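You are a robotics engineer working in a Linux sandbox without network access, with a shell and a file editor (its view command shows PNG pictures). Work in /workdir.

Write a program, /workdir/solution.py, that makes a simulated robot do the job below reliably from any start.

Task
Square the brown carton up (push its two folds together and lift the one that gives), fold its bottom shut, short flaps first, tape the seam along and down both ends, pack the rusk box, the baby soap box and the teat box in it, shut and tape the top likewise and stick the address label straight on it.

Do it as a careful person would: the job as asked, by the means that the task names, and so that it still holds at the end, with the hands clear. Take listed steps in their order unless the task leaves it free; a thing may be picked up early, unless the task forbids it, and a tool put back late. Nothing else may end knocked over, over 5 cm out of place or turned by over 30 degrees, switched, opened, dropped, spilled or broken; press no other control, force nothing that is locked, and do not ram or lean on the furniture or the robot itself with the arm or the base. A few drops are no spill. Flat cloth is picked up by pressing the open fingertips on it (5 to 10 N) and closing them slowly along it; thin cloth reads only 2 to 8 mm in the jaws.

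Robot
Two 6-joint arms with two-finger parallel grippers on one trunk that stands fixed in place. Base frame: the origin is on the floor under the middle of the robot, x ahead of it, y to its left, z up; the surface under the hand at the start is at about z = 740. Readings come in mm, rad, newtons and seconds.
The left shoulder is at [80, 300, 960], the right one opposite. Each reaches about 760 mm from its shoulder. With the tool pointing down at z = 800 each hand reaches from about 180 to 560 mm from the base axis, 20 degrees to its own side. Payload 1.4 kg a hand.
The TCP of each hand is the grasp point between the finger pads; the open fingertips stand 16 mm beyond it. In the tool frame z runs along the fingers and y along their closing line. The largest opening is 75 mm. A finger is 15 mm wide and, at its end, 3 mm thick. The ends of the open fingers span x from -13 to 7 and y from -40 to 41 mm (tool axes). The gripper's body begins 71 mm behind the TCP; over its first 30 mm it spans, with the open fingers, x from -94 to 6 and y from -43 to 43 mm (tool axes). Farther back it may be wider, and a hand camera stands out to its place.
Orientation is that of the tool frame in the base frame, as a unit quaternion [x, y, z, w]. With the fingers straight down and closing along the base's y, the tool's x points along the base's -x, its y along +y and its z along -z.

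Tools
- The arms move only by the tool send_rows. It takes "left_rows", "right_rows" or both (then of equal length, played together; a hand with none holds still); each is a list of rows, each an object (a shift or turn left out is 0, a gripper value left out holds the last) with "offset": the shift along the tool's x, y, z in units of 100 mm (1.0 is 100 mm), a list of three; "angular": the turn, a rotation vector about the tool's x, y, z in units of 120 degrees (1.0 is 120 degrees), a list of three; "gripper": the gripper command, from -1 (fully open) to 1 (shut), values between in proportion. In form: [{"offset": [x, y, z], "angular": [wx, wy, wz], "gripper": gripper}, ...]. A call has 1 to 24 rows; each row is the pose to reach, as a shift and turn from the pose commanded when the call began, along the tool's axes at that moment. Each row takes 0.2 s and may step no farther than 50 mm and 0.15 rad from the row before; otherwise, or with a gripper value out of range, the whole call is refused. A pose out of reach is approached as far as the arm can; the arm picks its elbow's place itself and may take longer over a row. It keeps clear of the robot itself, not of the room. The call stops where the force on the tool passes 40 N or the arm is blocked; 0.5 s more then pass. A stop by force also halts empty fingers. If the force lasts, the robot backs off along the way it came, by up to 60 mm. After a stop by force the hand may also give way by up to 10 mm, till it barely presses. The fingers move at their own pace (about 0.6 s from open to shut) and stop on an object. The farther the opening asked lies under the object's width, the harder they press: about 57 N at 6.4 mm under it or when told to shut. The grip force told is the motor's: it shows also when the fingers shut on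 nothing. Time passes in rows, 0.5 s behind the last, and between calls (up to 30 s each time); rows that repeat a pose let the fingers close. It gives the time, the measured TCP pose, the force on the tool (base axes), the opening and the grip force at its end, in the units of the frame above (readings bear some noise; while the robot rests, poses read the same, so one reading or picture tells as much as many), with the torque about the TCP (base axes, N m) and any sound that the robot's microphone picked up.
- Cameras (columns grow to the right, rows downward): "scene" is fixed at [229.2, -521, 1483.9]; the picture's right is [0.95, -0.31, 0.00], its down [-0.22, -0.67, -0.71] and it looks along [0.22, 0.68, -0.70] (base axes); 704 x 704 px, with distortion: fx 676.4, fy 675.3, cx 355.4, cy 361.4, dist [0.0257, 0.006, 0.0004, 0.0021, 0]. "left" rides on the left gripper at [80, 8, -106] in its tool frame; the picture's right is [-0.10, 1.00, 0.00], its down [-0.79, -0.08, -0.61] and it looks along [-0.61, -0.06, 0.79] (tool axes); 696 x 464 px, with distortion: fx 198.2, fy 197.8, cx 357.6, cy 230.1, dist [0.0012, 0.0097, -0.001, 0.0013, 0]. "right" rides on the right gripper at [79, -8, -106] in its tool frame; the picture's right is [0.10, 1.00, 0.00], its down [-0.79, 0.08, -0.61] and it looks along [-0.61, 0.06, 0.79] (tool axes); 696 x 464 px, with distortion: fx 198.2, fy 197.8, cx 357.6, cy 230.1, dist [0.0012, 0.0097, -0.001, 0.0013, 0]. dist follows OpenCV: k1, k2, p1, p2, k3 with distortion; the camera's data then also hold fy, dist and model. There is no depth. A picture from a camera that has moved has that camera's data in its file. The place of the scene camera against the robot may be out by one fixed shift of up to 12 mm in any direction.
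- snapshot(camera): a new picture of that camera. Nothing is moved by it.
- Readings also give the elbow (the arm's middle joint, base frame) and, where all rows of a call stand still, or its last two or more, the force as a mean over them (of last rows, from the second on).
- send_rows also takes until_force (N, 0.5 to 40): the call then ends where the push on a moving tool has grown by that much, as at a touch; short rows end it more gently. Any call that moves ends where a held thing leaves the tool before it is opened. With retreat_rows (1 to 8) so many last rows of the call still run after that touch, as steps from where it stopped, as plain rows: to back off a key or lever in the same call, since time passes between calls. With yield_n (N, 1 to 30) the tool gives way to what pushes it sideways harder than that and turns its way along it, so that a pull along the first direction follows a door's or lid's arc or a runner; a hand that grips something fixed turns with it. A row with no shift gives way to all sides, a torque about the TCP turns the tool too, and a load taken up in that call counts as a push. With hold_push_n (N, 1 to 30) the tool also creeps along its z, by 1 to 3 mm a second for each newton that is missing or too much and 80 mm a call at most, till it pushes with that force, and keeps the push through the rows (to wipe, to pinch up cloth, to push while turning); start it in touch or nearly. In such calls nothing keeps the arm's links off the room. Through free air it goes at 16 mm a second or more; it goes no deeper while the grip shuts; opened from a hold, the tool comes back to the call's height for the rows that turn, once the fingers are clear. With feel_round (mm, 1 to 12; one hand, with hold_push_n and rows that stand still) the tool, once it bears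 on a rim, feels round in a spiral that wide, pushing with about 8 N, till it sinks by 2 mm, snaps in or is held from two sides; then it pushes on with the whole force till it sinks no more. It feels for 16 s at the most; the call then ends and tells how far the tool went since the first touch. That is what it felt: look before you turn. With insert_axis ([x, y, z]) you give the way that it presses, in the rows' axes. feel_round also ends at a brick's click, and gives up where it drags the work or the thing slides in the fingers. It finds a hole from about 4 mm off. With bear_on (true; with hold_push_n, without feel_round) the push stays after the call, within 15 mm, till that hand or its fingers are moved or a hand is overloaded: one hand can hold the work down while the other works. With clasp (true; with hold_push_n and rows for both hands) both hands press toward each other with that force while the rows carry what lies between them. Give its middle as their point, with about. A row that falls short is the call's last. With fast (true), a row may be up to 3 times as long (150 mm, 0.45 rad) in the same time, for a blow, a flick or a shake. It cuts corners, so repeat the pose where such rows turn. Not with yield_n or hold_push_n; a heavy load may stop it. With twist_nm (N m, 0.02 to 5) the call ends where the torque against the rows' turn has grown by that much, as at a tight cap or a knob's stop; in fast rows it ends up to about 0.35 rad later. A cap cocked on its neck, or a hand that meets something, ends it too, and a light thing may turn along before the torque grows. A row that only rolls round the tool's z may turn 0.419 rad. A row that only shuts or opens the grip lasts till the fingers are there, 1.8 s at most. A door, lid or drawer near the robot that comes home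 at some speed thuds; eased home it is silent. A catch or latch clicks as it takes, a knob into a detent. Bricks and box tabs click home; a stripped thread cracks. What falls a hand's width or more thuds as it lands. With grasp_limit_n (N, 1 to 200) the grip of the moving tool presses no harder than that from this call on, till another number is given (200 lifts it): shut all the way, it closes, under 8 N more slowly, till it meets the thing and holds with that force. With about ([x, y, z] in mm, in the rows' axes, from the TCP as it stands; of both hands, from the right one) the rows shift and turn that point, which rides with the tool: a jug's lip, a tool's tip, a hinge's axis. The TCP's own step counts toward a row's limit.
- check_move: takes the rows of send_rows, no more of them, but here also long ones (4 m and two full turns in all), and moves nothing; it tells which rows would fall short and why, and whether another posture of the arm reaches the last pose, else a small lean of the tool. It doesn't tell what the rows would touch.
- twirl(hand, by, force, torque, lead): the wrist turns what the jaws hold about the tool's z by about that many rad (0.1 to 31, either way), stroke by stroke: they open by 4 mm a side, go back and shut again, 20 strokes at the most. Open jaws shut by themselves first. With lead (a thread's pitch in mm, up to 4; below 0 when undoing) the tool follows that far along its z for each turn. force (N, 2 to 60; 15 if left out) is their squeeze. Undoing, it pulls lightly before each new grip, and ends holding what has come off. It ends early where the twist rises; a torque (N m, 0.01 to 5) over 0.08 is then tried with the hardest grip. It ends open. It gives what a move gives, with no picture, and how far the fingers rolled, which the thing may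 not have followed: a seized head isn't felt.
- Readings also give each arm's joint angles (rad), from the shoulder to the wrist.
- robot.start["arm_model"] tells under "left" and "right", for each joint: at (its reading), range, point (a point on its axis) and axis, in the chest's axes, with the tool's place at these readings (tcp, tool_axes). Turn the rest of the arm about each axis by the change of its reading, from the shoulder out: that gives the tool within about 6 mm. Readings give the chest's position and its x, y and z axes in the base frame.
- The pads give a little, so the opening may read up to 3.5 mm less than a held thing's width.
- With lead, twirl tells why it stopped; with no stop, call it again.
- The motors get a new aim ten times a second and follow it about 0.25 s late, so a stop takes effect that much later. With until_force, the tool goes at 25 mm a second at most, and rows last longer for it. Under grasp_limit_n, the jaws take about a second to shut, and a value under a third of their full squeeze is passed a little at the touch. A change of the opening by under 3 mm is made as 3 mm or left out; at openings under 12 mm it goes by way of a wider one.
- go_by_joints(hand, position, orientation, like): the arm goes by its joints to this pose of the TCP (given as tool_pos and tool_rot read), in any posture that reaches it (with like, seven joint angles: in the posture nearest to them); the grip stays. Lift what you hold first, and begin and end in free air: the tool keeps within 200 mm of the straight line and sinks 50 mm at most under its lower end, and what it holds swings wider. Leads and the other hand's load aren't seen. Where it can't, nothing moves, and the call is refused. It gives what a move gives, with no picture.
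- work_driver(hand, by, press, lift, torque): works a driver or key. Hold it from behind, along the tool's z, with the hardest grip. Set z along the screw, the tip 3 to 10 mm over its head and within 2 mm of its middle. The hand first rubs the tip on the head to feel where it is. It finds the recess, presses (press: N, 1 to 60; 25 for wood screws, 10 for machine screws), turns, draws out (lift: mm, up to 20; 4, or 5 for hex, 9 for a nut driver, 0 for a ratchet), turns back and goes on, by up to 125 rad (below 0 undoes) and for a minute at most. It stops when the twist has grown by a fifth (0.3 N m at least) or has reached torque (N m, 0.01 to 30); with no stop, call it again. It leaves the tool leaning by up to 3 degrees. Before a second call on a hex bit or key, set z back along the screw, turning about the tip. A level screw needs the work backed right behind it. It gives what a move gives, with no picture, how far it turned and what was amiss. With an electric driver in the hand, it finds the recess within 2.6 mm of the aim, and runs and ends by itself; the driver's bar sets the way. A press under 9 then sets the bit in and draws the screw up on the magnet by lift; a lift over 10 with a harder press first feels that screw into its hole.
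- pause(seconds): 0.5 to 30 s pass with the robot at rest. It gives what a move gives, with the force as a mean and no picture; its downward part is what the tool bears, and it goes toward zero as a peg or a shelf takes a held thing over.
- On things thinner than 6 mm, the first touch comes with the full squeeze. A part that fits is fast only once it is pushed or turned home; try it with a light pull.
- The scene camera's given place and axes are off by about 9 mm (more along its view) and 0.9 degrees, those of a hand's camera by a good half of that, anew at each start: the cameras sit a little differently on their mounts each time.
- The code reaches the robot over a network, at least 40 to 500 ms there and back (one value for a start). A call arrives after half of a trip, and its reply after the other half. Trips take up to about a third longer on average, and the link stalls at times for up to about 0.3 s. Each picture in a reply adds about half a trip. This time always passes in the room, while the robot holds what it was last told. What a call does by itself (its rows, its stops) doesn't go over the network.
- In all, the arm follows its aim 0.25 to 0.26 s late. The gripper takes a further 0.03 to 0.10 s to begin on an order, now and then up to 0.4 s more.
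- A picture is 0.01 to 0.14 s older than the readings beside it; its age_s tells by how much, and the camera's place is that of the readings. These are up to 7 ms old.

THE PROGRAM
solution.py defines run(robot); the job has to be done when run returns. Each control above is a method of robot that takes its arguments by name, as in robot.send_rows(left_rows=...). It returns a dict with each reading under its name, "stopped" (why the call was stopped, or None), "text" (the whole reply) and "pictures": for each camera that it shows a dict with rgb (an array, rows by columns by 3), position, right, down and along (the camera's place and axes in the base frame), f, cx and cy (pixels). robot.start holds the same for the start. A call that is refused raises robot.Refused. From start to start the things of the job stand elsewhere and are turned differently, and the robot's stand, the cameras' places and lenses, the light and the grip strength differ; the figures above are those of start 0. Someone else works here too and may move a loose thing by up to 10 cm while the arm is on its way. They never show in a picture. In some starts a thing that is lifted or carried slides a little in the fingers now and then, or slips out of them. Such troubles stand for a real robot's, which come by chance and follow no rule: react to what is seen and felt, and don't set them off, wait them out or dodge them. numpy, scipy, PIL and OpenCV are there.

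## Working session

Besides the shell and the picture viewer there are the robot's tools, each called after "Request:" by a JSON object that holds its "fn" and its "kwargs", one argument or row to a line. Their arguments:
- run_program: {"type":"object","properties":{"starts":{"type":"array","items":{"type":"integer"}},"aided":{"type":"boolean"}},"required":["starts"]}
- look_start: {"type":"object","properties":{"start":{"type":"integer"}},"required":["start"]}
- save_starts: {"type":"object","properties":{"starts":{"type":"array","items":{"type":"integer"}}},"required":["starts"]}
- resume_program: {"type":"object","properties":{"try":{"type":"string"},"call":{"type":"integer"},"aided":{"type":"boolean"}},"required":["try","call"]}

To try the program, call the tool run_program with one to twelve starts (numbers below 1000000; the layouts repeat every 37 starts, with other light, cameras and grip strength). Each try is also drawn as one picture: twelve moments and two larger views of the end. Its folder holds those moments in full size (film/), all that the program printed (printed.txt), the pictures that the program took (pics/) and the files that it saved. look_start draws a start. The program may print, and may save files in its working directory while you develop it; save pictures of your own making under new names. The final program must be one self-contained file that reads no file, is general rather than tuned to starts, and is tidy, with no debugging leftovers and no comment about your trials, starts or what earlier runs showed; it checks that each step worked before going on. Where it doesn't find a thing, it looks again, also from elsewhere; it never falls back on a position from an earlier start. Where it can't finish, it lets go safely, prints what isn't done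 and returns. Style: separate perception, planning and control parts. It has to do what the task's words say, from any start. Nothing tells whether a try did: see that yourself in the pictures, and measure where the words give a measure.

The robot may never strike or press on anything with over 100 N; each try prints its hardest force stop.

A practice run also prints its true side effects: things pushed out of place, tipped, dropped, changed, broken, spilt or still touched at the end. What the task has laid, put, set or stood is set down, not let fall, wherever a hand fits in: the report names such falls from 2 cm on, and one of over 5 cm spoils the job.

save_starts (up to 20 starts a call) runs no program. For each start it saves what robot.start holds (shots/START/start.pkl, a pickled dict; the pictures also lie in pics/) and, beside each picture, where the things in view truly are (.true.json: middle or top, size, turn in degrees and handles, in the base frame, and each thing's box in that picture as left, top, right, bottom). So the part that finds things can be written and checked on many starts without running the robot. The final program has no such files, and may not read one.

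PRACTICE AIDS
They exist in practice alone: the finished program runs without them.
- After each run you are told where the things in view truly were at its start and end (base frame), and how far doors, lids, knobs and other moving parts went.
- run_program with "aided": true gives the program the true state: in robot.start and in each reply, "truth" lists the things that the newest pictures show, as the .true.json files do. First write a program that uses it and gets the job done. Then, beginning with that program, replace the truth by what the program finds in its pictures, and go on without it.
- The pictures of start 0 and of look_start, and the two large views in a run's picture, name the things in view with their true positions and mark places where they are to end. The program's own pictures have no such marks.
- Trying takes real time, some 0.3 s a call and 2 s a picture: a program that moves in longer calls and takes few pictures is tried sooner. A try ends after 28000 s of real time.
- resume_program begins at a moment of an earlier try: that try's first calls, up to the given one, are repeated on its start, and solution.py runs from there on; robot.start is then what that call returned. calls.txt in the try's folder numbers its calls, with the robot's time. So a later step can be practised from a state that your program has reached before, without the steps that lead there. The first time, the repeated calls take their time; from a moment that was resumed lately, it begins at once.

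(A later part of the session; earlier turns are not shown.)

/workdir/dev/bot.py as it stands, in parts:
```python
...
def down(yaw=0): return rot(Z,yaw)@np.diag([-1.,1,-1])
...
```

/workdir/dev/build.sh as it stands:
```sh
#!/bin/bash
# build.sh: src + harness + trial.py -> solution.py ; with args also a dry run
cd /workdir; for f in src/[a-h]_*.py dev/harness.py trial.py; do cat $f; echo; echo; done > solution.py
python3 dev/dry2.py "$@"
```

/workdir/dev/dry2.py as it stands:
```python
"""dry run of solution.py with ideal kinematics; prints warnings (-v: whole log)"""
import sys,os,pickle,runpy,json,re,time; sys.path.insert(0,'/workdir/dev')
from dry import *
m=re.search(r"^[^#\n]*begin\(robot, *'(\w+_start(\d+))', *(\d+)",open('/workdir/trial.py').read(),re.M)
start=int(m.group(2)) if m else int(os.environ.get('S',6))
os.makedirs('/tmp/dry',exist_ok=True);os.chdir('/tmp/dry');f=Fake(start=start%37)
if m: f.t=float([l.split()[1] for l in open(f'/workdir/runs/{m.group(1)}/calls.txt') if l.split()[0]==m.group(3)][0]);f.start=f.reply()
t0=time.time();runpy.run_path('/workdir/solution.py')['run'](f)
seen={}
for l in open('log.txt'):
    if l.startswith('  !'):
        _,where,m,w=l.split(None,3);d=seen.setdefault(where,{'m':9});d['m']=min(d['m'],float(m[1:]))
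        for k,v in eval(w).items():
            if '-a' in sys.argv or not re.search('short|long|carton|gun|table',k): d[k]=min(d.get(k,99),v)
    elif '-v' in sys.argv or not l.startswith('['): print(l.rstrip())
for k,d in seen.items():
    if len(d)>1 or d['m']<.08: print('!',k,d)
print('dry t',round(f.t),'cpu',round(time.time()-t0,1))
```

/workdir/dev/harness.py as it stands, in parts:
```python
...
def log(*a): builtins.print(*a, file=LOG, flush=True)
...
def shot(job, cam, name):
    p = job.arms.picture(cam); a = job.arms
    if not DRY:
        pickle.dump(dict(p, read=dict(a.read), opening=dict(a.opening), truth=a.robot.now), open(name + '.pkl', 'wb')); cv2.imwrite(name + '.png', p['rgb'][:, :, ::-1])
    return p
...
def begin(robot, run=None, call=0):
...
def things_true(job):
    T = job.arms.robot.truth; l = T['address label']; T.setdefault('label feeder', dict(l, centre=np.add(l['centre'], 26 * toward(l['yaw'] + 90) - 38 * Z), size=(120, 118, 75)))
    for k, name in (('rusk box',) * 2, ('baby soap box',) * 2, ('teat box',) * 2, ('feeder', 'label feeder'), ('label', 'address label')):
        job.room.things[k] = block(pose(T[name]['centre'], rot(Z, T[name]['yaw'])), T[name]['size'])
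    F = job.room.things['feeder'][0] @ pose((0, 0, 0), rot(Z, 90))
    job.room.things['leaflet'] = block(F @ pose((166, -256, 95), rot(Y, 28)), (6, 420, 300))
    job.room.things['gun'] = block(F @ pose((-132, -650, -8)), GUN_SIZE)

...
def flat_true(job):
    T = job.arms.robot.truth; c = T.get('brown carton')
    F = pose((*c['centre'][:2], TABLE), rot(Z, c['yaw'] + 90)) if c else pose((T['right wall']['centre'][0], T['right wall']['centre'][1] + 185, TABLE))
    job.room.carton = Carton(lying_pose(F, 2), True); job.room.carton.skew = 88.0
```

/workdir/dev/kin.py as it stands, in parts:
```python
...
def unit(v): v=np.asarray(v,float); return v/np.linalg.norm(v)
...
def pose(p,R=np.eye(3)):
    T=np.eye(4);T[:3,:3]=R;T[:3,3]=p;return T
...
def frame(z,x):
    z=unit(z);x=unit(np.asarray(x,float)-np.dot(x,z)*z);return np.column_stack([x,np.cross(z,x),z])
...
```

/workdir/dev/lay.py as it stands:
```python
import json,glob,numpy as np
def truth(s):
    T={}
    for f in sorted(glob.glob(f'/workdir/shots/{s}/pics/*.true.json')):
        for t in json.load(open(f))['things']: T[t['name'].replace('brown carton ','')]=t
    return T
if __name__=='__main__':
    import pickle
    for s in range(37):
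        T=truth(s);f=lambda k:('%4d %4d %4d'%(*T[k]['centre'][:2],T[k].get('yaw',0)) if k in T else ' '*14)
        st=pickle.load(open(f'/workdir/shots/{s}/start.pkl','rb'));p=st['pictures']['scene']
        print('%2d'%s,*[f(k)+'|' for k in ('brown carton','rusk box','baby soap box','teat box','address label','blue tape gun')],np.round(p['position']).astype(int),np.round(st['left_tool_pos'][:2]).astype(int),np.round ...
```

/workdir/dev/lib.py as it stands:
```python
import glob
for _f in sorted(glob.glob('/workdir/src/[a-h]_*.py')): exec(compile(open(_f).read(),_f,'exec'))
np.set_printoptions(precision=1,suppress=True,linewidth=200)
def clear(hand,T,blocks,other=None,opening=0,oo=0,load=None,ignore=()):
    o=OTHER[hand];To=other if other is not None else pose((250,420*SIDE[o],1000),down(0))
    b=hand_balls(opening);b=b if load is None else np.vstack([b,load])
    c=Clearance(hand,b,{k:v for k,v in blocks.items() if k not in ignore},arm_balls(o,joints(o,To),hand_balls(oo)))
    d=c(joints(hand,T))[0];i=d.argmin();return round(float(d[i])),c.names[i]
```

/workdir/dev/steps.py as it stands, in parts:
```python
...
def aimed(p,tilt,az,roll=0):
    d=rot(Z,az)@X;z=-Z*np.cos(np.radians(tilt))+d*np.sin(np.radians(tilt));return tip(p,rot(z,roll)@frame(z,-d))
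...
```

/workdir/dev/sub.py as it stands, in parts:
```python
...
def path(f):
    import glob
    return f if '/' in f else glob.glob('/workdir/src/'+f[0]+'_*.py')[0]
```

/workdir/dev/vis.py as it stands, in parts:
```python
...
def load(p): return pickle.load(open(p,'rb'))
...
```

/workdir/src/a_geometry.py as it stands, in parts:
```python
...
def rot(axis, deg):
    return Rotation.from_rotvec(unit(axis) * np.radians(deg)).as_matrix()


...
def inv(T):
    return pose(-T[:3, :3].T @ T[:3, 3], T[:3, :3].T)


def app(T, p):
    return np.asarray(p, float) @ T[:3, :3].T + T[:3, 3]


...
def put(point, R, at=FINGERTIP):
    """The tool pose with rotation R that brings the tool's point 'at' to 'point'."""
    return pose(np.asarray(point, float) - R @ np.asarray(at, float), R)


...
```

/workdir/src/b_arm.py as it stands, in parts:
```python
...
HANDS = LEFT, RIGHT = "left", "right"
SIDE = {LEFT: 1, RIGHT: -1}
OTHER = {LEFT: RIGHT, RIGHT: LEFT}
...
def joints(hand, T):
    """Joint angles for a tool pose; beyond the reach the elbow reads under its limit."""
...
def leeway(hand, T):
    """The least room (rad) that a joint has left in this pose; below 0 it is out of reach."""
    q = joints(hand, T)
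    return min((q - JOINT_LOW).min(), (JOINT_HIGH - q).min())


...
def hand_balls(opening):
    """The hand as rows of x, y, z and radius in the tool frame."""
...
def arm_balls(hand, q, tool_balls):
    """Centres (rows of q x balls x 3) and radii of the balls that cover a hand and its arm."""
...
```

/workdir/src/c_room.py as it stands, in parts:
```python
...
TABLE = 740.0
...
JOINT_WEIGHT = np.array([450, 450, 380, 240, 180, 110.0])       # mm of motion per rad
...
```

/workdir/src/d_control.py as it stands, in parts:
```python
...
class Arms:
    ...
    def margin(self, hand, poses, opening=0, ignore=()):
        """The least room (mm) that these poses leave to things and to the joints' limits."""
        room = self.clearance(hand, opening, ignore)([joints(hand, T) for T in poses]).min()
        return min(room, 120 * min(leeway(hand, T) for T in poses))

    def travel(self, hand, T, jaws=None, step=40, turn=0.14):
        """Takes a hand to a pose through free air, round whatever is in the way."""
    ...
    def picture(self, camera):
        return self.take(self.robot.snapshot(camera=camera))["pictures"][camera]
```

View /workdir/m.png

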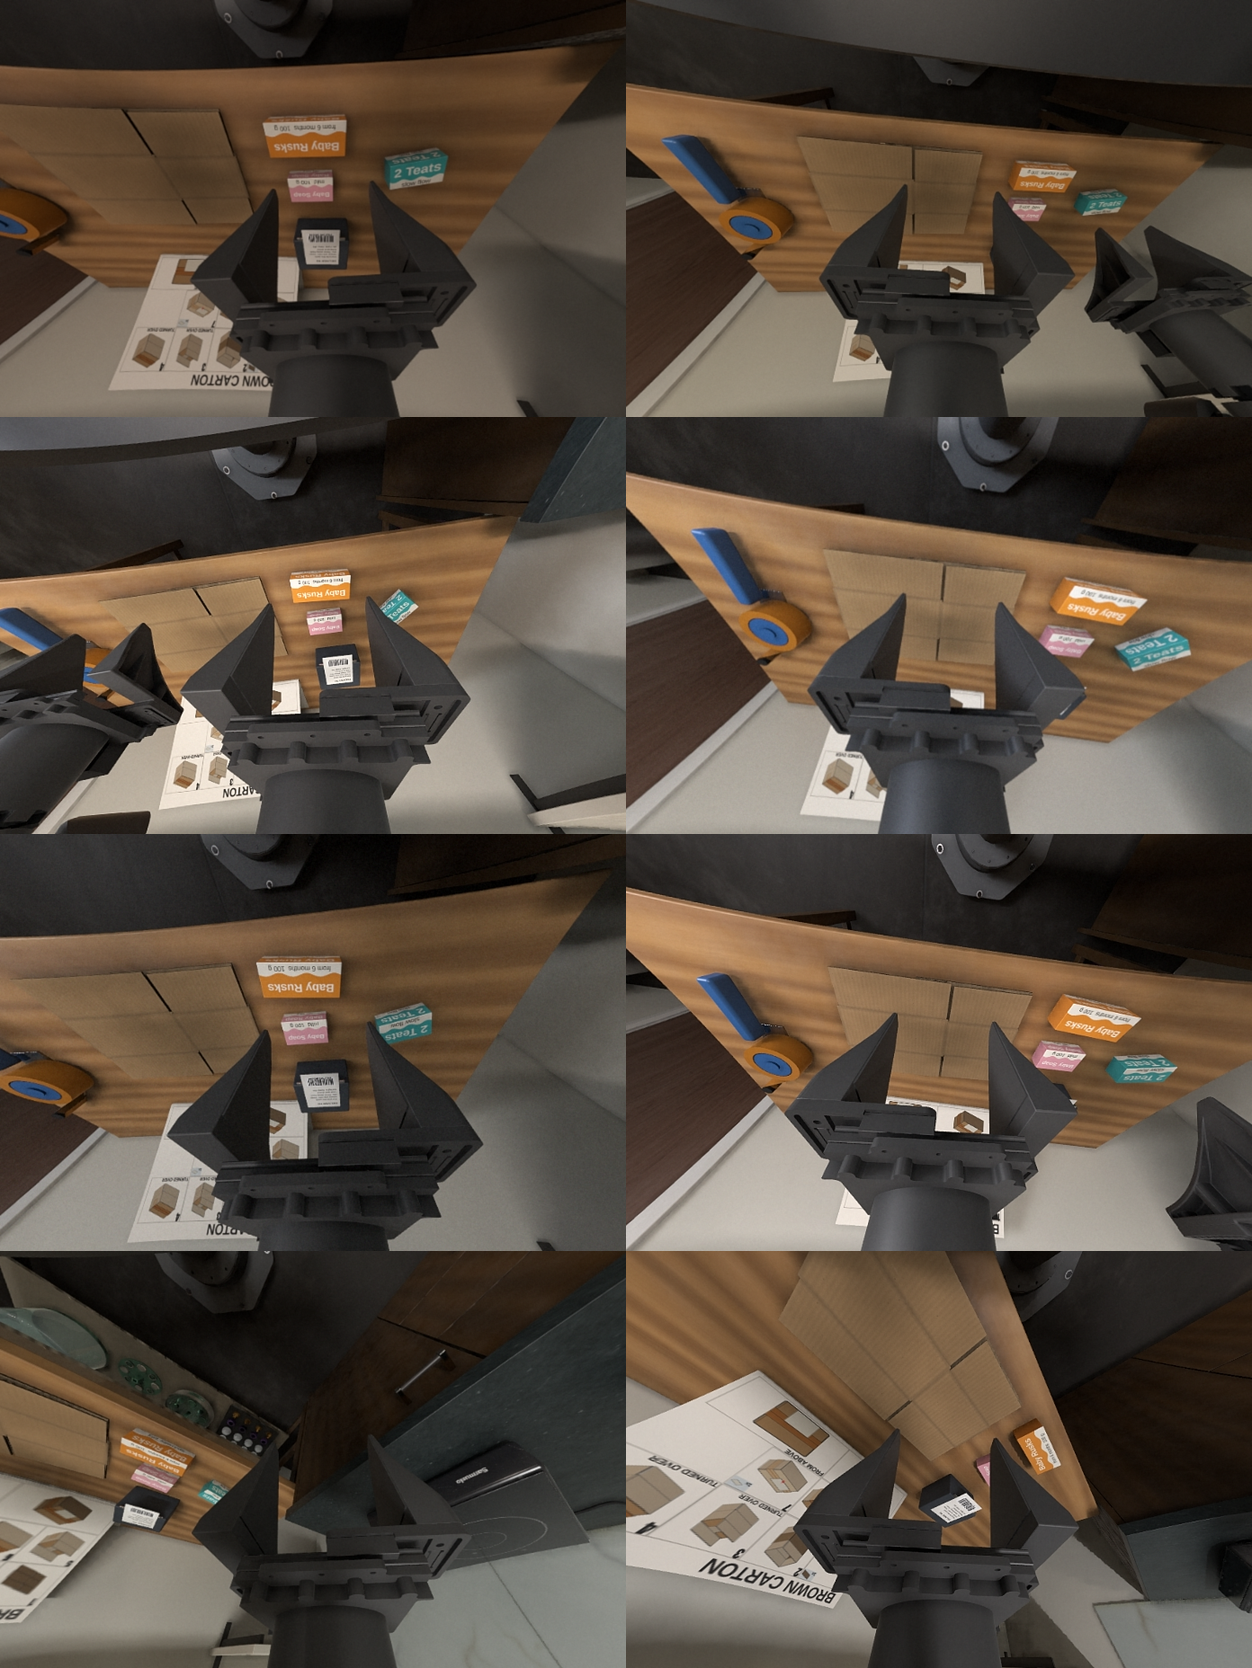

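```bash
cd /workdir; python3 - <<'E'
import pickle,sys,numpy as np; sys.path.insert(0,'dev')
from lib import *
np.set_printoptions(precision=3)
for s in range(0,37):
    st=pickle.load(open(f'shots/{s}/start.pkl','rb'));o=[]
    for h in ('left',):
        p=st['pictures'][h];T=pose(st[h+'_tool_pos'],Rotation.from_quat(st[h+'_tool_rot']).as_matrix())
        o+=[p['rgb'].shape[:2],p['f'],p.get('model'),p.get('dist'),np.round(app(inv(T),p['position'])),T[:3,:3].T@p['along'],int(p['rgb'].mean())]
    if s<14 or p.get('model')!='radial': print(s,*o,st['pictures']['right']['f'],st['pictures']['scene'].get('model'))
E
```

```text
0 (464, 696) 198.2 radial [ 0.001  0.01  -0.001  0.001  0.   ] [  79.    7. -106.] [-0.61 -0.06  0.79] 93 198.2 radial
1 (464, 696) 198.2 radial [ 0.001  0.01  -0.001  0.001  0.   ] [  79.    7. -106.] [-0.608 -0.058  0.791] 74 198.2 radial
2 (464, 696) 198.2 radial [ 0.001  0.01  -0.001  0.001  0.   ] [  79.    7. -106.] [-0.61  -0.059  0.79 ] 69 198.2 radial
3 (464, 696) 198.2 radial [ 0.001  0.01  -0.001  0.001  0.   ] [  79.    8. -106.] [-0.609 -0.06   0.791] 64 198.2 radial
4 (464, 696) 198.2 radial [ 0.001  0.01  -0.001  0.001  0.   ] [  80.    8. -106.] [-0.611 -0.062  0.789] 66 198.2 radial
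5 (464, 696) 198.2 radial [ 0.001  0.01  -0.001  0.001  0.   ] [  79.    7. -107.] [-0.61  -0.059  0.791] 72 198.2 radial
6 (464, 696) 198.2 radial [ 0.001  0.01  -0.001  0.001  0.   ] [  79.    8. -106.] [-0.609 -0.062  0.79 ] 78 198.2 radial
7 (464, 696) 198.2 radial [ 0.001  0.01  -0.001  0.001  0.   ] [  79.    7. -106.] [-0.609 -0.061  0.791] 67 198.2 radial
8 (464, 696) 198.2 radial [ 0.001  0.01  -0.001  0.001  0.   ] [  79.    7. -106.] [-0.609 -0.059  0.791] 86 198.2 radial
9 (464, 696) 198.2 radial [ 0.001  0.01  -0.001  0.001  0.   ] [  79.    7. -107.] [-0.607 -0.06   0.792] 81 198.2 radial
10 (464, 696) 198.2 radial [ 0.001  0.01  -0.001  0.001  0.   ] [  79.    7. -106.] [-0.609 -0.06   0.791] 74 198.2 radial
11 (464, 696) 198.2 radial [ 0.001  0.01  -0.001  0.001  0.   ] [  79.    7. -107.] [-0.608 -0.059  0.791] 78 198.2 radial
12 (464, 696) 198.2 radial [ 0.001  0.01  -0.001  0.001  0.   ] [  79.    7. -106.] [-0.607 -0.059  0.792] 63 198.2 radial
13 (464, 696) 198.2 radial [ 0.001  0.01  -0.001  0.001  0.   ] [  79.    8. -106.] [-0.61  -0.059  0.79 ] 71 198.2 radial
```

```bash
cd /workdir; cat > src/e_vision.py <<'E'
# -------------------------------------------------------------- perception

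CAMERA_SPREAD = np.array([4, 4, 4, 1.5, 1.5, 1.0])      # how far a hand camera may truly lie from its reading


class View:
    """A picture, its camera, and the balls that cover what the robot hides of the room."""

    def __init__(self, picture, balls):
        self.rgb, self.balls = picture["rgb"], balls
        self.tone = cv2.GaussianBlur(np.log(self.rgb.astype(np.float32) + 20), (0, 0), 0.7)
        self.camera = pose(picture["position"], frame(picture["along"], picture["right"]))
        self.lens = np.array([[picture["f"], 0, picture["cx"]], [0, picture.get("fy", picture["f"]), picture["cy"]], [0, 0, 1]])
        self.distortion = np.array(picture.get("dist", np.zeros(5)), float)

    def pixels(self, points, error=np.zeros(6)):
        camera = pose(self.camera[:3, 3] + error[:3], Rotation.from_rotvec(np.radians(error[3:])).as_matrix() @ self.camera[:3, :3])
        x, y, depth = np.moveaxis(app(inv(camera), points), -1, 0)
        x, y = np.clip([x, y] / np.maximum(depth, 0.001), -3, 3)
        k1, k2, p1, p2, k3 = self.distortion
        r = x * x + y * y
        radial = 1 + r * (k1 + r * (k2 + r * k3))
        bent = np.stack([x * radial + 2 * p1 * x * y + p2 * (r + 2 * x * x), y * radial + p1 * (r + 2 * y * y) + 2 * p2 * x * y], -1)
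        return bent * self.lens.diagonal()[:2] + self.lens[:2, 2]

    def shows(self, points, faces=np.zeros((0, 3, 3))):
        """Which points are in the picture and behind neither the robot nor these faces."""
        eye, pixels = self.camera[:3, 3], self.pixels(points)
        seen = ((pixels > 6) & (pixels < np.subtract(self.rgb.shape[1::-1], 7))).all(1)
        rays, (centres, radii) = points - eye, self.balls
        lengths = np.linalg.norm(rays, axis=1, keepdims=True)
        along = np.clip(rays @ (centres - eye).T / lengths, 0, lengths)
        seen &= (((centres - eye) ** 2).sum(1) + along * (along - 2 * rays @ (centres - eye).T / lengths) > radii ** 2).all(1)
        for middle, u, v in faces:
            normal = unit(np.cross(u, v))
            slope, distance = rays @ normal + 1e-9, (middle - eye) @ normal
            hit = eye + rays * (distance / slope)[:, None] - middle
            seen &= ~((slope * np.sign(distance) > abs(distance) + 1) & (abs(hit @ u) < u @ u) & (abs(hit @ v) < v @ v))
        return seen

    def sample(self, image, pixels):
        return cv2.remap(image, pixels.astype(np.float32), None, cv2.INTER_LINEAR, borderMode=cv2.BORDER_REPLICATE)

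    def edge_profiles(self, ends, reach):
        """For pieces of line (pixels): their normals, and how clear an edge runs along each at each sideways offset."""
        normals = unit(ends[:, 1] - ends[:, 0]) @ [[0, 1], [-1, 0]]
        spots = np.linspace(ends[:, 0], ends[:, 1], 15, axis=1)[:, 1::2]
        pixels = spots[:, :, None] + normals[:, None, None] * np.arange(-reach - 1, reach + 1.1, 0.5)[:, None]
        tones = self.sample(self.tone, pixels.reshape(len(ends), -1, 2)).reshape(*pixels.shape[:3], 3).mean(1)
        steps = tones[:, 4:] - tones[:, :-4]
        steps = np.hypot(steps.mean(-1), 2 * steps.std(-1))
        peaks = steps >= cv2.dilate(steps, np.ones((1, 5)))
        return normals, peaks * steps ** 2 / (steps ** 2 + (0.02 + cv2.blur(steps, (25, 1))) ** 2)


def pieces_of(lines, counts):
    """Cuts lines (pairs of ends) into so many pieces each."""
    parts = np.concatenate([(np.arange(n)[:, None] + (0, 1)) / n for n in counts])
    a, b = np.repeat(lines, counts, axis=0).transpose(1, 0, 2)
    return a[:, None] + (b - a)[:, None] * parts[..., None]


def fit_round(view, shape, state, spread, scatter):
    """One search for the state (the shape's numbers, then the camera's error) that lays the shape's lines on edges.

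    It starts from states strewn by 'scatter' times the spread; it tells the best and how well it fits (0 to 1).
    """
    lines, faces = shape(state[:-6])
    counts = 1 + (np.linalg.norm(lines[:, 1] - lines[:, 0], axis=1) / 16).astype(int)
    pieces = pieces_of(lines, counts)
    ends = view.pixels(pieces, state[-6:])
    lengths = np.linalg.norm(ends[:, 1] - ends[:, 0], axis=1)
    used = view.shows(pieces.mean(1), faces) & (lengths > 1)
    if used.sum() < 8:
        return state, 0.0
    reach = int(8 + 30 * scatter)
    normals, edges = view.edge_profiles(ends[used], reach)
    worth = np.minimum(lengths[used] / 8, 1)

    def offsets(s):
        return (view.pixels(pieces_of(shape(s[:-6])[0], counts)[used].mean(1), s[-6:]) * normals).sum(1)

    slopes = (np.array([offsets(state + step) for step in np.diag(spread) / 100]) - offsets(state)).T * 100
    rows, grid, here = np.arange(len(edges)), np.arange(-reach, reach + 0.1, 0.5), state / spread
    moves = np.random.default_rng(0).normal(size=(1 + int(150 * scatter), len(state))) * scatter
    moves[0] = 0
    for width in np.geomspace(1.5 + 4 * scatter, 1, 10):
        kernel = np.exp(-((grid[:, None] - grid) / width) ** 2 / 2)
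        mass = edges @ kernel + 1e-9
        at = np.clip(np.rint(2 * (moves @ slopes.T + reach)), 0, len(grid) - 1).astype(int)
        weights = (mass / (mass + 0.3))[rows, at] * worth / width ** 2 / 2
        normal_matrix = (slopes.T * weights[:, None]) @ slopes + np.eye(len(state))
        pulls = (weights * (edges * grid @ kernel / mass)[rows, at]) @ slopes - here
        moves = np.linalg.solve(normal_matrix, pulls[..., None])[..., 0]
    support = np.minimum(mass, 1)[rows, at] @ worth
    best = np.argmax(support - ((here + moves) ** 2).sum(1) / 2)
    return state + moves[best] * spread, support[best] / worth.sum()


def fit(view, shape, spread):
    """The numbers for which the shape (a function of them, giving lines and faces) lies on the picture's edges."""
    spread = np.r_[spread, CAMERA_SPREAD]
    state = np.zeros(len(spread))
    for scatter in (1, 0.3, 0, 0):
        state, quality = fit_round(view, shape, state, spread, scatter)
    return state, quality


def face(T, middle, u, v):
    """A rectangle as its middle and two half sides, from the frame T."""
    return np.array([app(T, middle), T[:3, :3] @ u, T[:3, :3] @ v])


def outlined(faces):
    """The faces' sides, shared ones once, and the faces."""
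    faces = np.array(faces)
    corners = faces[:, None, 0] + np.array([(-1, -1), (1, -1), (1, 1), (-1, 1)]) @ faces[:, 1:]
    lines = np.stack([corners, np.roll(corners, 1, 1)], 2).reshape(-1, 2, 3)
    return lines, faces


def box_faces(T, size):
    axes = np.diag(size) / 2
    return [face(T, side * axes[i], axes[i - 1], axes[i - 2]) for i in range(3) for side in (1, -1)]
E
cat > dev/see.py <<'E'
from lib import *
import pickle,json,glob,time
from lay import truth
def robot_balls(read,opening,cam):
    C=[];R=[]
    for h in HANDS:
        b=hand_balls(opening[h]);b[:,3]=np.maximum(b[:,3],3+0.11*(16-b[:,2]))
        if h==cam: b=b[b[:,0]<8]
        c,r=arm_balls(h,joints(h,read[h]),b);C.append(c[0]);R.append(r)
    return np.vstack(C),np.concatenate(R)
def start_view(s,cam):
    st=pickle.load(open(f'/workdir/shots/{s}/start.pkl','rb'))
    read={h:pose(st[h+'_tool_pos'],Rotation.from_quat(st[h+'_tool_rot']).as_matrix()) for h in HANDS}
    v=View(st['pictures'][cam],robot_balls(read,{h:75 for h in HANDS},cam));v.read=read;return v
def draw(v,shape,err=np.zeros(6),col=(0,255,0),im=None,k=2):
    lines,faces=shape
    if im is None: im=cv2.resize(np.clip(v.rgb*(110/v.rgb.mean()),0,255).astype(np.uint8),None,fx=k,fy=k,interpolation=cv2.INTER_CUBIC)
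    P=pieces_of(lines,1+(np.linalg.norm(lines[:,1]-lines[:,0],axis=1)/6).astype(int)).mean(1)
    for p in v.pixels(P[v.shows(P,faces)],err): cv2.circle(im,tuple(np.round(((p+.5)*k-.5)*4).astype(int).tolist()),4,col,-1,cv2.LINE_AA,2)
    return im
def save(ims,cols=2,scale=1,out='/workdir/m.png'):
    h=max(i.shape[0] for i in ims);w=max(i.shape[1] for i in ims);rows=-(-len(ims)//cols);W=np.zeros((h*rows,w*cols,3),np.uint8)
    for i,im in enumerate(ims): W[i//cols*h:i//cols*h+im.shape[0],i%cols*w:i%cols*w+im.shape[1]]=im
    cv2.imwrite(out,cv2.resize(W,None,fx=scale,fy=scale,interpolation=cv2.INTER_AREA)[:,:,::-1])
def tpose(t): return pose(t['centre'],rot(Z,t['yaw']))
E
cat > /tmp/a.py <<'E'
import sys; sys.path.insert(0,'/workdir/dev')
from see import *
import lib
lib.CAMERA_SPREAD[:]=[8,8,8,2.5,2.5,2.5]
ims=[]
for s in range(37):
    T=truth(s)
    if 'brown carton' not in T: continue
    c=T['brown carton'];F=pose((*c['centre'][:2],TABLE),rot(Z,c['yaw']+90))
    faces=[face(F,(0,-76,9),X*126.5,Y*187-Z*2.5)]
    for k in ('rusk box','baby soap box','teat box','label feeder'):
        if k in T: faces+=box_faces(tpose(T[k]),T[k]['size'])
    faces.append(face(tpose(T['address label']),(0,0,0),X*38,Y*57))
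    sh=outlined(faces);o=[]
    for h in HANDS:
        v=start_view(s,h);t0=time.time();st,q=fit(v,lambda p:sh,[]);o+=[st,round(q,2)]
        if s in (3,9): ims.append(draw(v,sh,st,im=draw(v,sh,col=(255,0,0)))[150:650,:1100])
    print(s,*o)
print(time.time()-t0);save(ims,2,0.8)
E
python3 /tmp/a.py; python3 -c "
import sys; sys.path.insert(0,'/workdir/dev')
from lay import *
T=truth(11);print(T['address label'],T['label feeder'],T.keys())"
```

```text
0 [ 4.2  3.9  4.9 -0.   1.   0.8] 0.76 [-6.7  2.3  2.2  1.1 -0.7  3.6] 0.7
1 [ 0.5 -2.6 -0.9  2.   0.1  1. ] 0.64 [-8.1  7.1  6.   0.  -0.4 -3.2] 0.65
2 [ 6.9  3.8  4.1 -0.9  1.4 -0.6] 0.76 [-3.9 17.1 -2.7  0.7 -0.6 -4.5] 0.62
3 [-0.8 -4.3  2.5 -1.1 -0.5  3.8] 0.66 [-9.3  1.  11.4  2.8  0.8 -0.6] 0.67
4 [ 5.1 -1.8 11.9  1.8  1.4 -3.4] 0.76 [ 2.3 -5.9  2.8 -0.3 -0.5  4.4] 0.71
6 [-3.6  3.3 -1.1  2.4 -0.5 -1.7] 0.64 [-1.4  5.5  5.6 -2.2  0.1 -0.7] 0.7
7 [ 0.4 11.1  4.7  2.3  1.1 -0.7] 0.73 [-1.7 10.   3.1  1.2 -1.  -2.5] 0.65
9 [ 9.8  6.8  5.8  2.6  1.4 -1.3] 0.69 [13.4 -5.1 11.1 -4.5  2.4  0.5] 0.66
10 [ 8.4 -6.1 10.3 -2.5  1.8 -0.5] 0.67 [-4.3  9.9  1.5 -1.6 -1.6 -1.9] 0.65
11 [ 3.3  4.3  2.3  0.6 -0.6  0.5] 0.59 [ 6.1 -3.1  3.5 -4.2  1.4  3.3] 0.68
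12 [ 3.1  2.6  2.9 -0.7  1.   3.3] 0.73 [-3.3  1.  -0.1  0.5 -2.5  2. ] 0.66
13 [ 1.1  0.7 -4.2  0.2 -1.   0.4] 0.65 [-2.8 11.8 10.7 -1.5 -0.5 -3.2] 0.66
14 [-10.2  10.4   0.1  -1.6  -2.7  -3.6] 0.65 [ 4.4  7.7  9.1 -0.3 -0.  -2.6] 0.69
15 [ 4.4 -4.9 -8.4 -1.1 -1.8  1.3] 0.59 [ 2.   7.  -9.8  1.  -1.9 -0.9] 0.66
16 [ 0.1  8.   3.1 -1.7  0.9  2. ] 0.74 [-8.2  7.   5.6 -0.6 -1.7 -1.3] 0.68
17 [ 1.9  3.9 -5.2 -0.1 -0.5 -2.3] 0.65 [ 4.8 -5.6  5.1 -2.8  3.4  3.4] 0.71
18 [ 3.5  7.2  0.1  0.4 -0.2 -4.4] 0.57 [-3.  15.2 -8.5  1.  -2.9 -3.2] 0.56
19 [ 7.4 -2.7  5.6  2.   1.4  0.8] 0.67 [-0.4  0.4  4.9  0.5 -0.2  0. ] 0.73
20 [-1.9  1.3  3.1  1.8 -2.7 -1.9] 0.63 [ 0.   8.4  1.8  2.3 -1.2  2.2] 0.58
22 [ 1.   5.7 -6.  -0.9  0.5  0.4] 0.69 [ 1.8  5.8  2.6 -2.4 -0.1  1. ] 0.74
23 [ 4.2  0.8  3.6  0.9  0.1 -0.6] 0.66 [11.1  4.3  4.8 -2.1  1.5 -2.9] 0.68
24 [-1.9 -2.5 -1.   0.4 -2.2 -0.6] 0.76 [ 3.1 -4.   1.9  0.1  1.4 -0.6] 0.7
25 [-6.1 11.   9.9  0.8 -0.2 -5. ] 0.7 [-1.3  0.4  4.2 -0.1  0.6 -3.2] 0.67
26 [ 7.7  4.2  6.7 -0.1  0.6 -0.2] 0.7 [-1.9 -4.7  5.5 -0.2  3.2 -0.4] 0.67
27 [ 1.6  5.4  5.8 -1.2  0.6 -1.5] 0.66 [ 0.9  8.4 -3.2  0.2  0.5  6. ] 0.3
28 [-3.8 -4.8  0.3 -1.4 -1.5  0.1] 0.68 [ 4.3 -0.1  9.5 -1.9  1.8 -1.4] 0.68
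29 [-9.3  1.3  0.7 -0.3 -3.  -0. ] 0.74 [ 5.8  2.  -1.4  0.3 -1.8 -0. ] 0.72
30 [ 1.6  8.2  4.4 -1.5  4.1  3.3] 0.6 [ 3.8 -3.8  9.6 -3.3  1.2  1.4] 0.66
31 [ 4.2 -1.   0.8 -0.9 -0.5  0.8] 0.62 [10.9  4.5 -1.  -1.8  0.8  1.2] 0.7
32 [-0.6  7.4 -2.2 -2.4  1.3 -1.5] 0.72 [-5.1  9.   3.8  0.2 -1.8 -2.8] 0.65
33 [-5.   8.   1.3 -1.  -3.6  0.1] 0.71 [ 1.7  4.6 -0.9 -2.  -0.7  1.8] 0.69
34 [ 1.4 -0.4  6.1  0.4  0.5  1.5] 0.68 [-2.7  5.  -4.  -0.1  0.4 -2. ] 0.72
35 [ 7.3 -3.2 11.6  2.   2.7 -1.1] 0.68 [11.  -4.8 -1.1 -6.2  2.5  1.7] 0.69
36 [-5.   0.9 -5.8 -2.5 -1.9  1.9] 0.67 [-6.1 -0.8  2.8 -1.3 -1.2  5.8] 0.65
0.11342692375183105
{'name': 'address label', 'centre': [620.0, 190.0, 815.0], 'size': [76.0, 114.0, 0.0], 'yaw': -90.0, 'tilt': 0, 'foot_top_z': [814.0, 816.0], 'box': [256, 249, 355, 298]} {'name': 'label feeder', 'centre': [646.0, 190.0, 777.0], 'size': [120.0, 118.0, 75.0], 'yaw': -90.0, 'tilt': 0, 'foot_top_z': [740.0, 815.0], 'box': [267, 240, 379, 342]} dict_keys(['brown carton', 'rusk box', 'inside', 'baby soap box', 'teat box', 'address label', 'left bottom flap', 'front bottom flap', 'back bottom flap', 'left wall', 'right bottom flap', 'back wall', 'right wall', 'left top flap', 'front top flap', 'label feeder'])
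```

View /workdir/m.png

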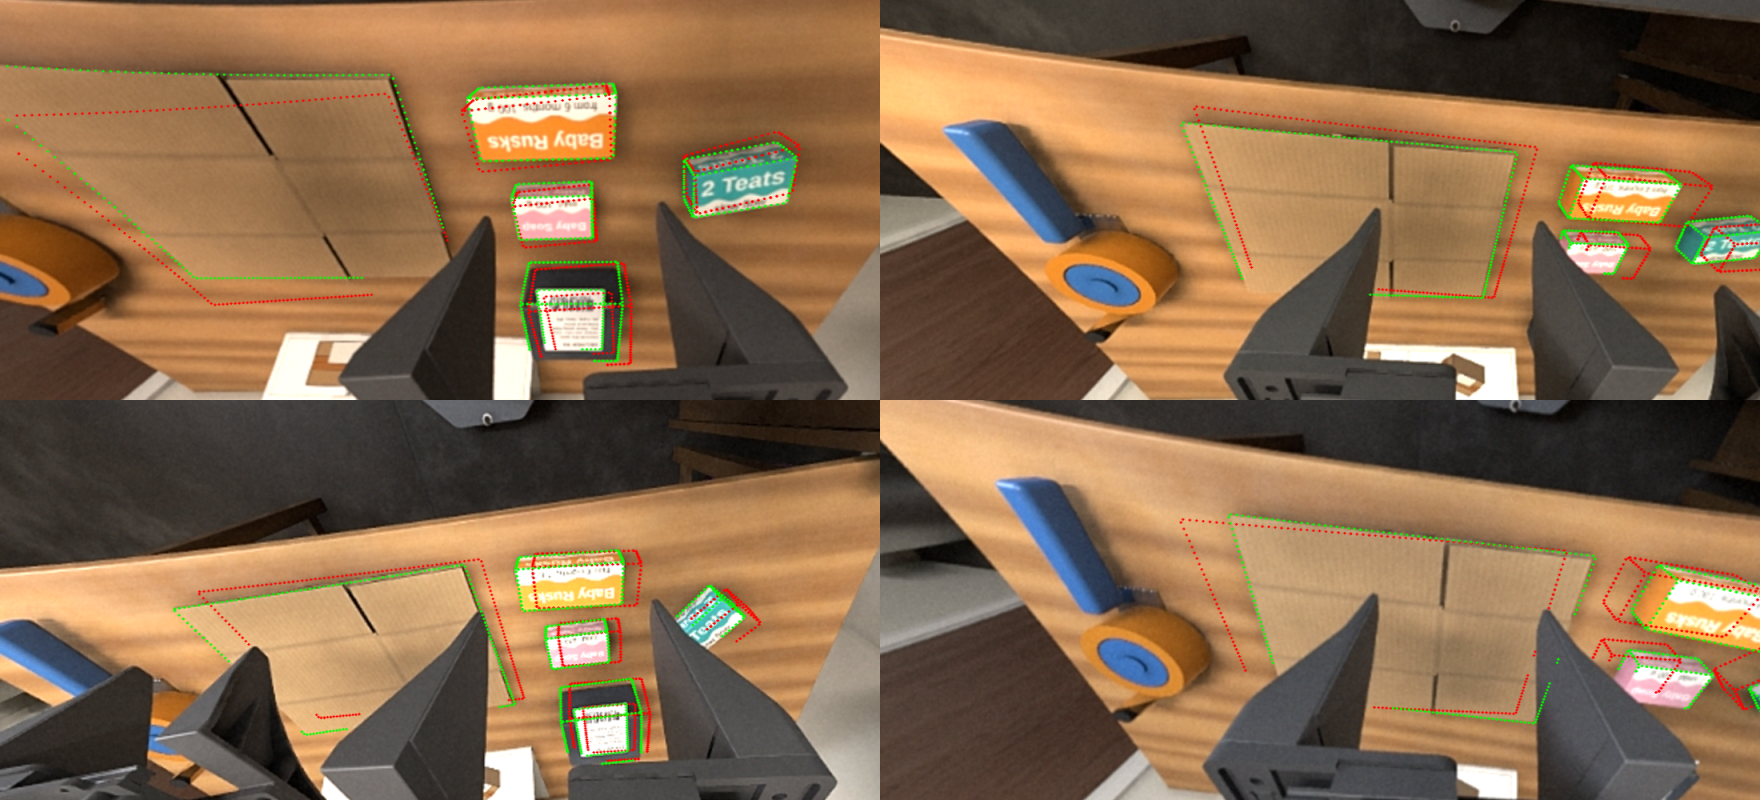

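```bash
cd /workdir; cat > trial.py <<'E'
def trial(robot):
    job = begin(robot); arms = job.arms; things_true(job); flat_true(job)
    c = job.room.carton.pose[:3, 3]; rng = np.random.default_rng(1)
    for hand in HANDS:
        arms.travel(OTHER[hand], pose((300, 430 * -SIDE[hand], 960), down(0)))
        P = []
        while len(P) < 16:
            R = aimed(rng.uniform(0, 60), rng.uniform(-110, 40) * SIDE[hand], rng.uniform(-100, 100))
            T = put(c + (0, 90, 0) - rng.uniform(260, 380) * R @ rot(Y, -12) @ Z, R, (80, 0, -106))
            if leeway(hand, T) > .15 and arms.margin(hand, [T]) > 18 and T[2, 3] > 860: P.append(T)
        for i in range(len(P)):
            q = joints(hand, arms.aim[hand]); T = P.pop(int(np.argmin([np.linalg.norm((joints(hand, T) - q) * JOINT_WEIGHT) for T in P])))
            arms.travel(hand, T, jaws=(75, 0, 0, 0)[i % 4]); shot(job, hand, f'{hand}{i}')
E
S=11 dev/build.sh
```

```text
dry t 95 cpu 1.9
```

Request:
{"fn": "run_program", "kwargs": {
  "starts": [11,9,35],
  "aided": true
}}

```text
start 11: the program ran to its end; ended at 89 s after 66 calls; force stops 0; side effects: none; picture: runs/077_start11/film.png
truly, at the start (base frame, mm): brown carton middle [486.0, -45.0, 742.0], turned -90.0 degrees; rusk box middle [396.0, 170.0, 760.0], turned -90.0 degrees; brown carton inside top [441.0, -45.0, 818.0], turned -90.0 degrees; baby soap box middle [491.0, 170.0, 756.0], turned -90.0 degrees; teat box middle [442.0, 297.0, 760.0], turned -95.0 degrees; address label middle [620.0, 190.0, 815.0], turned -90.0 degrees; brown carton left bottom flap middle [401.0, -10.0, 748.0], turned to 0.0 degrees (shut 90.0, open 0.0); brown carton front bottom flap middle [397.0, -45.0, 742.0], turned to 0.0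 degrees (shut 90.0, open 0.0); brown carton back bottom flap middle [397.0, -195.0, 751.0], turned to 0.0 degrees (shut 90.0, open 0.0); brown carton left wall middle [486.0, -10.0, 748.0], turned to 2.0 degrees (shut 90.0, open 0.0); brown carton right bottom flap middle [401.0, -230.0, 744.0], turned to -0.0 degrees (shut 90.0, open 0.0); brown carton back wall middle [486.0, -195.0, 751.0], turned to 178.0 degrees (shut 90.0, open 0.0); brown carton right wall middle [486.0, -230.0, 744.0], turned to 2.0 degrees (shut 90.0, open 0.0); brown carton left top flap middle [571.0, -10.0, 748.0], turned to 0.0 degrees (shut 90.0, open 0.0); brown carton front top flap middle [575.0, -45.0, 742.0], turned to 0.0 degrees (shut 90.0, open 0.0); label feeder middle [646.0, 190.0, 777.0], turned -90.0 degrees
truly, at the end (base frame, mm): rusk box middle [396.0, 170.0, 760.0], turned -90.0 degrees; brown carton inside top [441.0, -45.0, 818.0], turned -90.0 degrees; baby soap box middle [491.0, 170.0, 756.0], turned -90.0 degrees; teat box middle [442.0, 297.0, 760.0], turned -95.0 degrees; address label middle [620.0, 190.0, 815.0], turned -90.0 degrees; brown carton front bottom flap middle [397.0, -45.0, 742.0], turned to 0.0 degrees (shut 90.0, open 0.0); brown carton left bottom flap middle [401.0, -10.0, 748.0], turned to 0.0 degrees (shut 90.0, open 0.0); brown carton left wall middle [486.0, -10.0, 748.0], turned to 2.0 degrees (shut 90.0, open 0.0); brown carton back bottom flap middle [397.0, -195.0, 751.0], turned to 0.0 degrees (shut 90.0, open 0.0); brown carton back wall middle [486.0, -195.0, 751.0], turned to 178.0 degrees (shut 90.0, open 0.0); brown carton left top flap middle [571.0, -10.0, 748.0], turned to 0.0 degrees (shut 90.0, open 0.0); brown carton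 front top flap middle [575.0, -45.0, 742.0], turned to 0.0 degrees (shut 90.0, open 0.0); brown carton right bottom flap middle [401.0, -230.0, 744.0], turned to -0.0 degrees (shut 90.0, open 0.0); brown carton right wall middle [486.0, -230.0, 744.0], turned to 2.0 degrees (shut 90.0, open 0.0); brown carton back top flap middle [575.0, -195.0, 751.0], turned to 0.0 degrees (shut 90.0, open 0.0); brown carton right top flap middle [571.0, -230.0, 744.0], turned to -0.0 degrees (shut 90.0, open 0.0)
truly, parts that move: brown carton left bottom flap turns from 90 (shut) to 0 (open) degrees: 0 at the start, 0 to 0 on the way, 0 at the end; brown carton front bottom flap turns from 90 (shut) to 0 (open) degrees: 0 at the start, 0 to 0 on the way, 0 at the end; brown carton back bottom flap turns from 90 (shut) to 0 (open) degrees: 0 at the start, 0 to 0 on the way, 0 at the end; brown carton left wall turns from 90 (shut) to 0 (open) degrees: 2 at the start, 2 to 2 on the way, 2 at the end; brown carton right bottom flap turns from 90 (shut) to 0 (open) degrees: -0 at the start, -0 to -0 on the way, -0 at the end; brown carton back wall turns from 90 (shut) to 0 (open) degrees: 178 at the start, 178 to 178 on the way, 178 at the end; brown carton right wall turns from 90 (shut) to 0 (open) degrees: 2 at the start, 2 to 2 on the way, 2 at the end; brown carton left top flap turns from 90 (shut) to 0 (open) degrees: 0 at the start, 0 to 0 on the way, 0 at the end

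start 9: the program ran to its end; ended at 86 s after 66 calls; force stops 0; side effects: none; picture: runs/077_start9/film.png
truly, at the start (base frame, mm): brown carton middle [483.0, -65.0, 742.0], turned -89.0 degrees; rusk box middle [389.0, 172.0, 760.0], turned -94.0 degrees; brown carton inside top [439.0, -66.0, 818.0], turned -89.0 degrees; baby soap box middle [491.0, 170.0, 756.0], turned -90.0 degrees; teat box middle [481.0, 345.0, 760.0], turned 137.0 degrees; address label middle [620.0, 190.0, 815.0], turned -90.0 degrees; brown carton front bottom flap middle [394.0, -67.0, 742.0], turned to 0.0 degrees (shut 90.0, open 0.0); brown carton left bottom flap middle [398.0, -31.0, 748.0], turned to 0.0 degrees (shut 90.0, open 0.0); brown carton back bottom flap middle [397.0, -217.0, 751.0], turned to 0.0 degrees (shut 90.0, open 0.0); brown carton left wall middle [483.0, -30.0, 748.0], turned to 2.0 degrees (shut 90.0, open 0.0); brown carton back wall middle [486.0, -215.0, 751.0], turned to 178.0 degrees (shut 90.0, open 0.0); brown carton left top flap middle [567.0, -28.0, 748.0], turned to 0.0 degrees (shut 90.0, open 0.0); brown carton front top flap middle [572.0, -63.0, 742.0], turned to 0.0 degrees (shut 90.0, open 0.0); brown carton back top flap middle [575.0, -213.0, 751.0], turned to 0.0 degrees (shut 90.0, open 0.0); label feeder middle [646.0, 190.0, 777.0], turned -90.0 degrees
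truly, at the end (base frame, mm): brown carton middle [483.0, -65.0, 742.0], turned -89.0 degrees; rusk box middle [389.0, 172.0, 760.0], turned -94.0 degrees; brown carton inside top [439.0, -66.0, 818.0], turned -89.0 degrees; baby soap box middle [491.0, 170.0, 756.0], turned -90.0 degrees; teat box middle [481.0, 345.0, 760.0], turned 137.0 degrees; address label middle [620.0, 190.0, 815.0], turned -90.0 degrees; brown carton front bottom flap middle [394.0, -67.0, 742.0], turned to 0.0 degrees (shut 90.0, open 0.0); brown carton left bottom flap middle [398.0, -31.0, 748.0], turned to 0.0 degrees (shut 90.0, open 0.0); brown carton left wall middle [483.0, -30.0, 748.0], turned to 2.0 degrees (shut 90.0, open 0.0); brown carton back bottom flap middle [397.0, -217.0, 751.0], turned to 0.0 degrees (shut 90.0, open 0.0); brown carton back wall middle [486.0, -215.0, 751.0], turned to 178.0 degrees (shut 90.0, open 0.0); brown carton left top flap middle [567.0, -28.0, 748.0], turned to 0.0 degrees (shut 90.0, open 0.0); brown carton front top flap middle [572.0, -63.0, 742.0], turned to 0.0 degrees (shut 90.0, open 0.0); brown carton right bottom flap middle [402.0, -252.0, 744.0], turned to -0.0 degrees (shut 90.0, open 0.0); brown carton back top flap middle [575.0, -213.0, 751.0], turned to 0.0 degrees (shut 90.0, open 0.0); label feeder middle [646.0, 190.0, 777.0], turned -90.0 degrees
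truly, parts that move: brown carton front bottom flap turns from 90 (shut) to 0 (open) degrees: 0 at the start, 0 to 0 on the way, 0 at the end; brown carton left bottom flap turns from 90 (shut) to 0 (open) degrees: 0 at the start, 0 to 0 on the way, 0 at the end; brown carton back bottom flap turns from 90 (shut) to 0 (open) degrees: 0 at the start, 0 to 0 on the way, 0 at the end; brown carton left wall turns from 90 (shut) to 0 (open) degrees: 2 at the start, 2 to 2 on the way, 2 at the end; brown carton back wall turns from 90 (shut) to 0 (open) degrees: 178 at the start, 178 to 178 on the way, 178 at the end; brown carton left top flap turns from 90 (shut) to 0 (open) degrees: 0 at the start, 0 to 0 on the way, 0 at the end; brown carton front top flap turns from 90 (shut) to 0 (open) degrees: 0 at the start, 0 to 0 on the way, 0 at the end; brown carton back top flap turns from 90 (shut) to 0 (open) degrees: 0 at the start, 0 to 0 on the way, 0 at the end

start 35: the program ran to its end; ended at 85 s after 66 calls; force stops 0; side effects: none; picture: runs/077_start35/film.png
truly, at the start (base frame, mm): brown carton middle [386.0, 5.0, 742.0], turned -90.0 degrees; rusk box middle [287.0, 225.0, 760.0], turned -79.0 degrees; brown carton inside top [341.0, 5.0, 818.0], turned -90.0 degrees; baby soap box middle [391.0, 220.0, 756.0], turned -90.0 degrees; teat box middle [354.0, 395.0, 760.0], turned 25.0 degrees; address label middle [520.0, 240.0, 815.0], turned -90.0 degrees; brown carton front bottom flap middle [297.0, 5.0, 742.0], turned to 0.0 degrees (shut 90.0, open 0.0); brown carton left bottom flap middle [301.0, 40.0, 748.0], turned to 0.0 degrees (shut 90.0, open 0.0); brown carton back bottom flap middle [297.0, -145.0, 751.0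], turned to 0.0 degrees (shut 90.0, open 0.0); brown carton left wall middle [386.0, 40.0, 748.0], turned to 2.0 degrees (shut 90.0, open 0.0); brown carton back wall middle [386.0, -145.0, 751.0], turned to 178.0 degrees (shut 90.0, open 0.0); brown carton right bottom flap middle [301.0, -180.0, 744.0], turned to -0.0 degrees (shut 90.0, open 0.0); brown carton right wall middle [386.0, -180.0, 744.0], turned to 2.0 degrees (shut 90.0, open 0.0); brown carton left top flap middle [471.0, 40.0, 748.0], turned to 0.0 degrees (shut 90.0, open 0.0); brown carton front top flap middle [475.0, 5.0, 742.0], turned to 0.0 degrees (shut 90.0, open 0.0); brown carton back top flap middle [475.0, -145.0, 751.0], turned to 0.0 degrees (shut 90.0, open 0.0)
truly, at the end (base frame, mm): brown carton middle [386.0, 5.0, 742.0], turned -90.0 degrees; rusk box middle [287.0, 225.0, 760.0], turned -79.0 degrees; brown carton inside top [341.0, 5.0, 818.0], turned -90.0 degrees; baby soap box middle [391.0, 220.0, 756.0], turned -90.0 degrees; teat box middle [354.0, 395.0, 760.0], turned 25.0 degrees; address label middle [520.0, 240.0, 815.0], turned -90.0 degrees; brown carton left wall middle [386.0, 40.0, 748.0], turned to 2.0 degrees (shut 90.0, open 0.0); brown carton left bottom flap middle [301.0, 40.0, 748.0], turned to 0.0 degrees (shut 90.0, open 0.0); brown carton left top flap middle [471.0, 40.0, 748.0], turned to 0.0 degrees (shut 90.0, open 0.0); brown carton front bottom flap middle [297.0, 5.0, 742.0], turned to 0.0 degrees (shut 90.0, open 0.0); brown carton front top flap middle [475.0, 5.0, 742.0], turned to 0.0 degrees (shut 90.0, open 0.0); brown carton back wall middle [386.0, -145.0, 751.0], turned to 178.0 degrees (shut 90.0, open 0.0); brown carton back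 bottom flap middle [297.0, -145.0, 751.0], turned to 0.0 degrees (shut 90.0, open 0.0); brown carton back top flap middle [475.0, -145.0, 751.0], turned to 0.0 degrees (shut 90.0, open 0.0); brown carton right wall middle [386.0, -180.0, 744.0], turned to 2.0 degrees (shut 90.0, open 0.0); brown carton right bottom flap middle [301.0, -180.0, 744.0], turned to -0.0 degrees (shut 90.0, open 0.0)
truly, parts that move: brown carton front bottom flap turns from 90 (shut) to 0 (open) degrees: 0 at the start, 0 to 0 on the way, 0 at the end; brown carton left bottom flap turns from 90 (shut) to 0 (open) degrees: 0 at the start, 0 to 0 on the way, 0 at the end; brown carton back bottom flap turns from 90 (shut) to 0 (open) degrees: 0 at the start, 0 to 0 on the way, 0 at the end; brown carton left wall turns from 90 (shut) to 0 (open) degrees: 2 at the start, 2 to 2 on the way, 2 at the end; brown carton back wall turns from 90 (shut) to 0 (open) degrees: 178 at the start, 178 to 178 on the way, 178 at the end; brown carton right bottom flap turns from 90 (shut) to 0 (open) degrees: -0 at the start, -0 to -0 on the way, -0 at the end; brown carton right wall turns from 90 (shut) to 0 (open) degrees: 2 at the start, 2 to 2 on the way, 2 at the end; brown carton left top flap turns from 90 (shut) to 0 (open) degrees: 0 at the start, 0 to 0 on the way, 0 at the end
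```

```bash
cd /workdir; ls -d runs/07*; ls -l --time-style=full-iso runs/07[789]*/{left0,right15}.pkl | cut -c40-
```

```text
runs/070_start6
runs/071_start6
runs/072_start11
runs/073_start11
runs/074_start11
runs/075_start11
runs/076_start11
runs/077_start11
runs/077_start35
runs/077_start9
-03 07:24:43.550763120 +0000 runs/077_start11/left0.pkl
-03 07:26:04.392001639 +0000 runs/077_start11/right15.pkl
-03 07:24:43.475014201 +0000 runs/077_start35/left0.pkl
-03 07:26:01.454643628 +0000 runs/077_start35/right15.pkl
-03 07:24:43.242507125 +0000 runs/077_start9/left0.pkl
-03 07:26:04.424842669 +0000 runs/077_start9/right15.pkl
```

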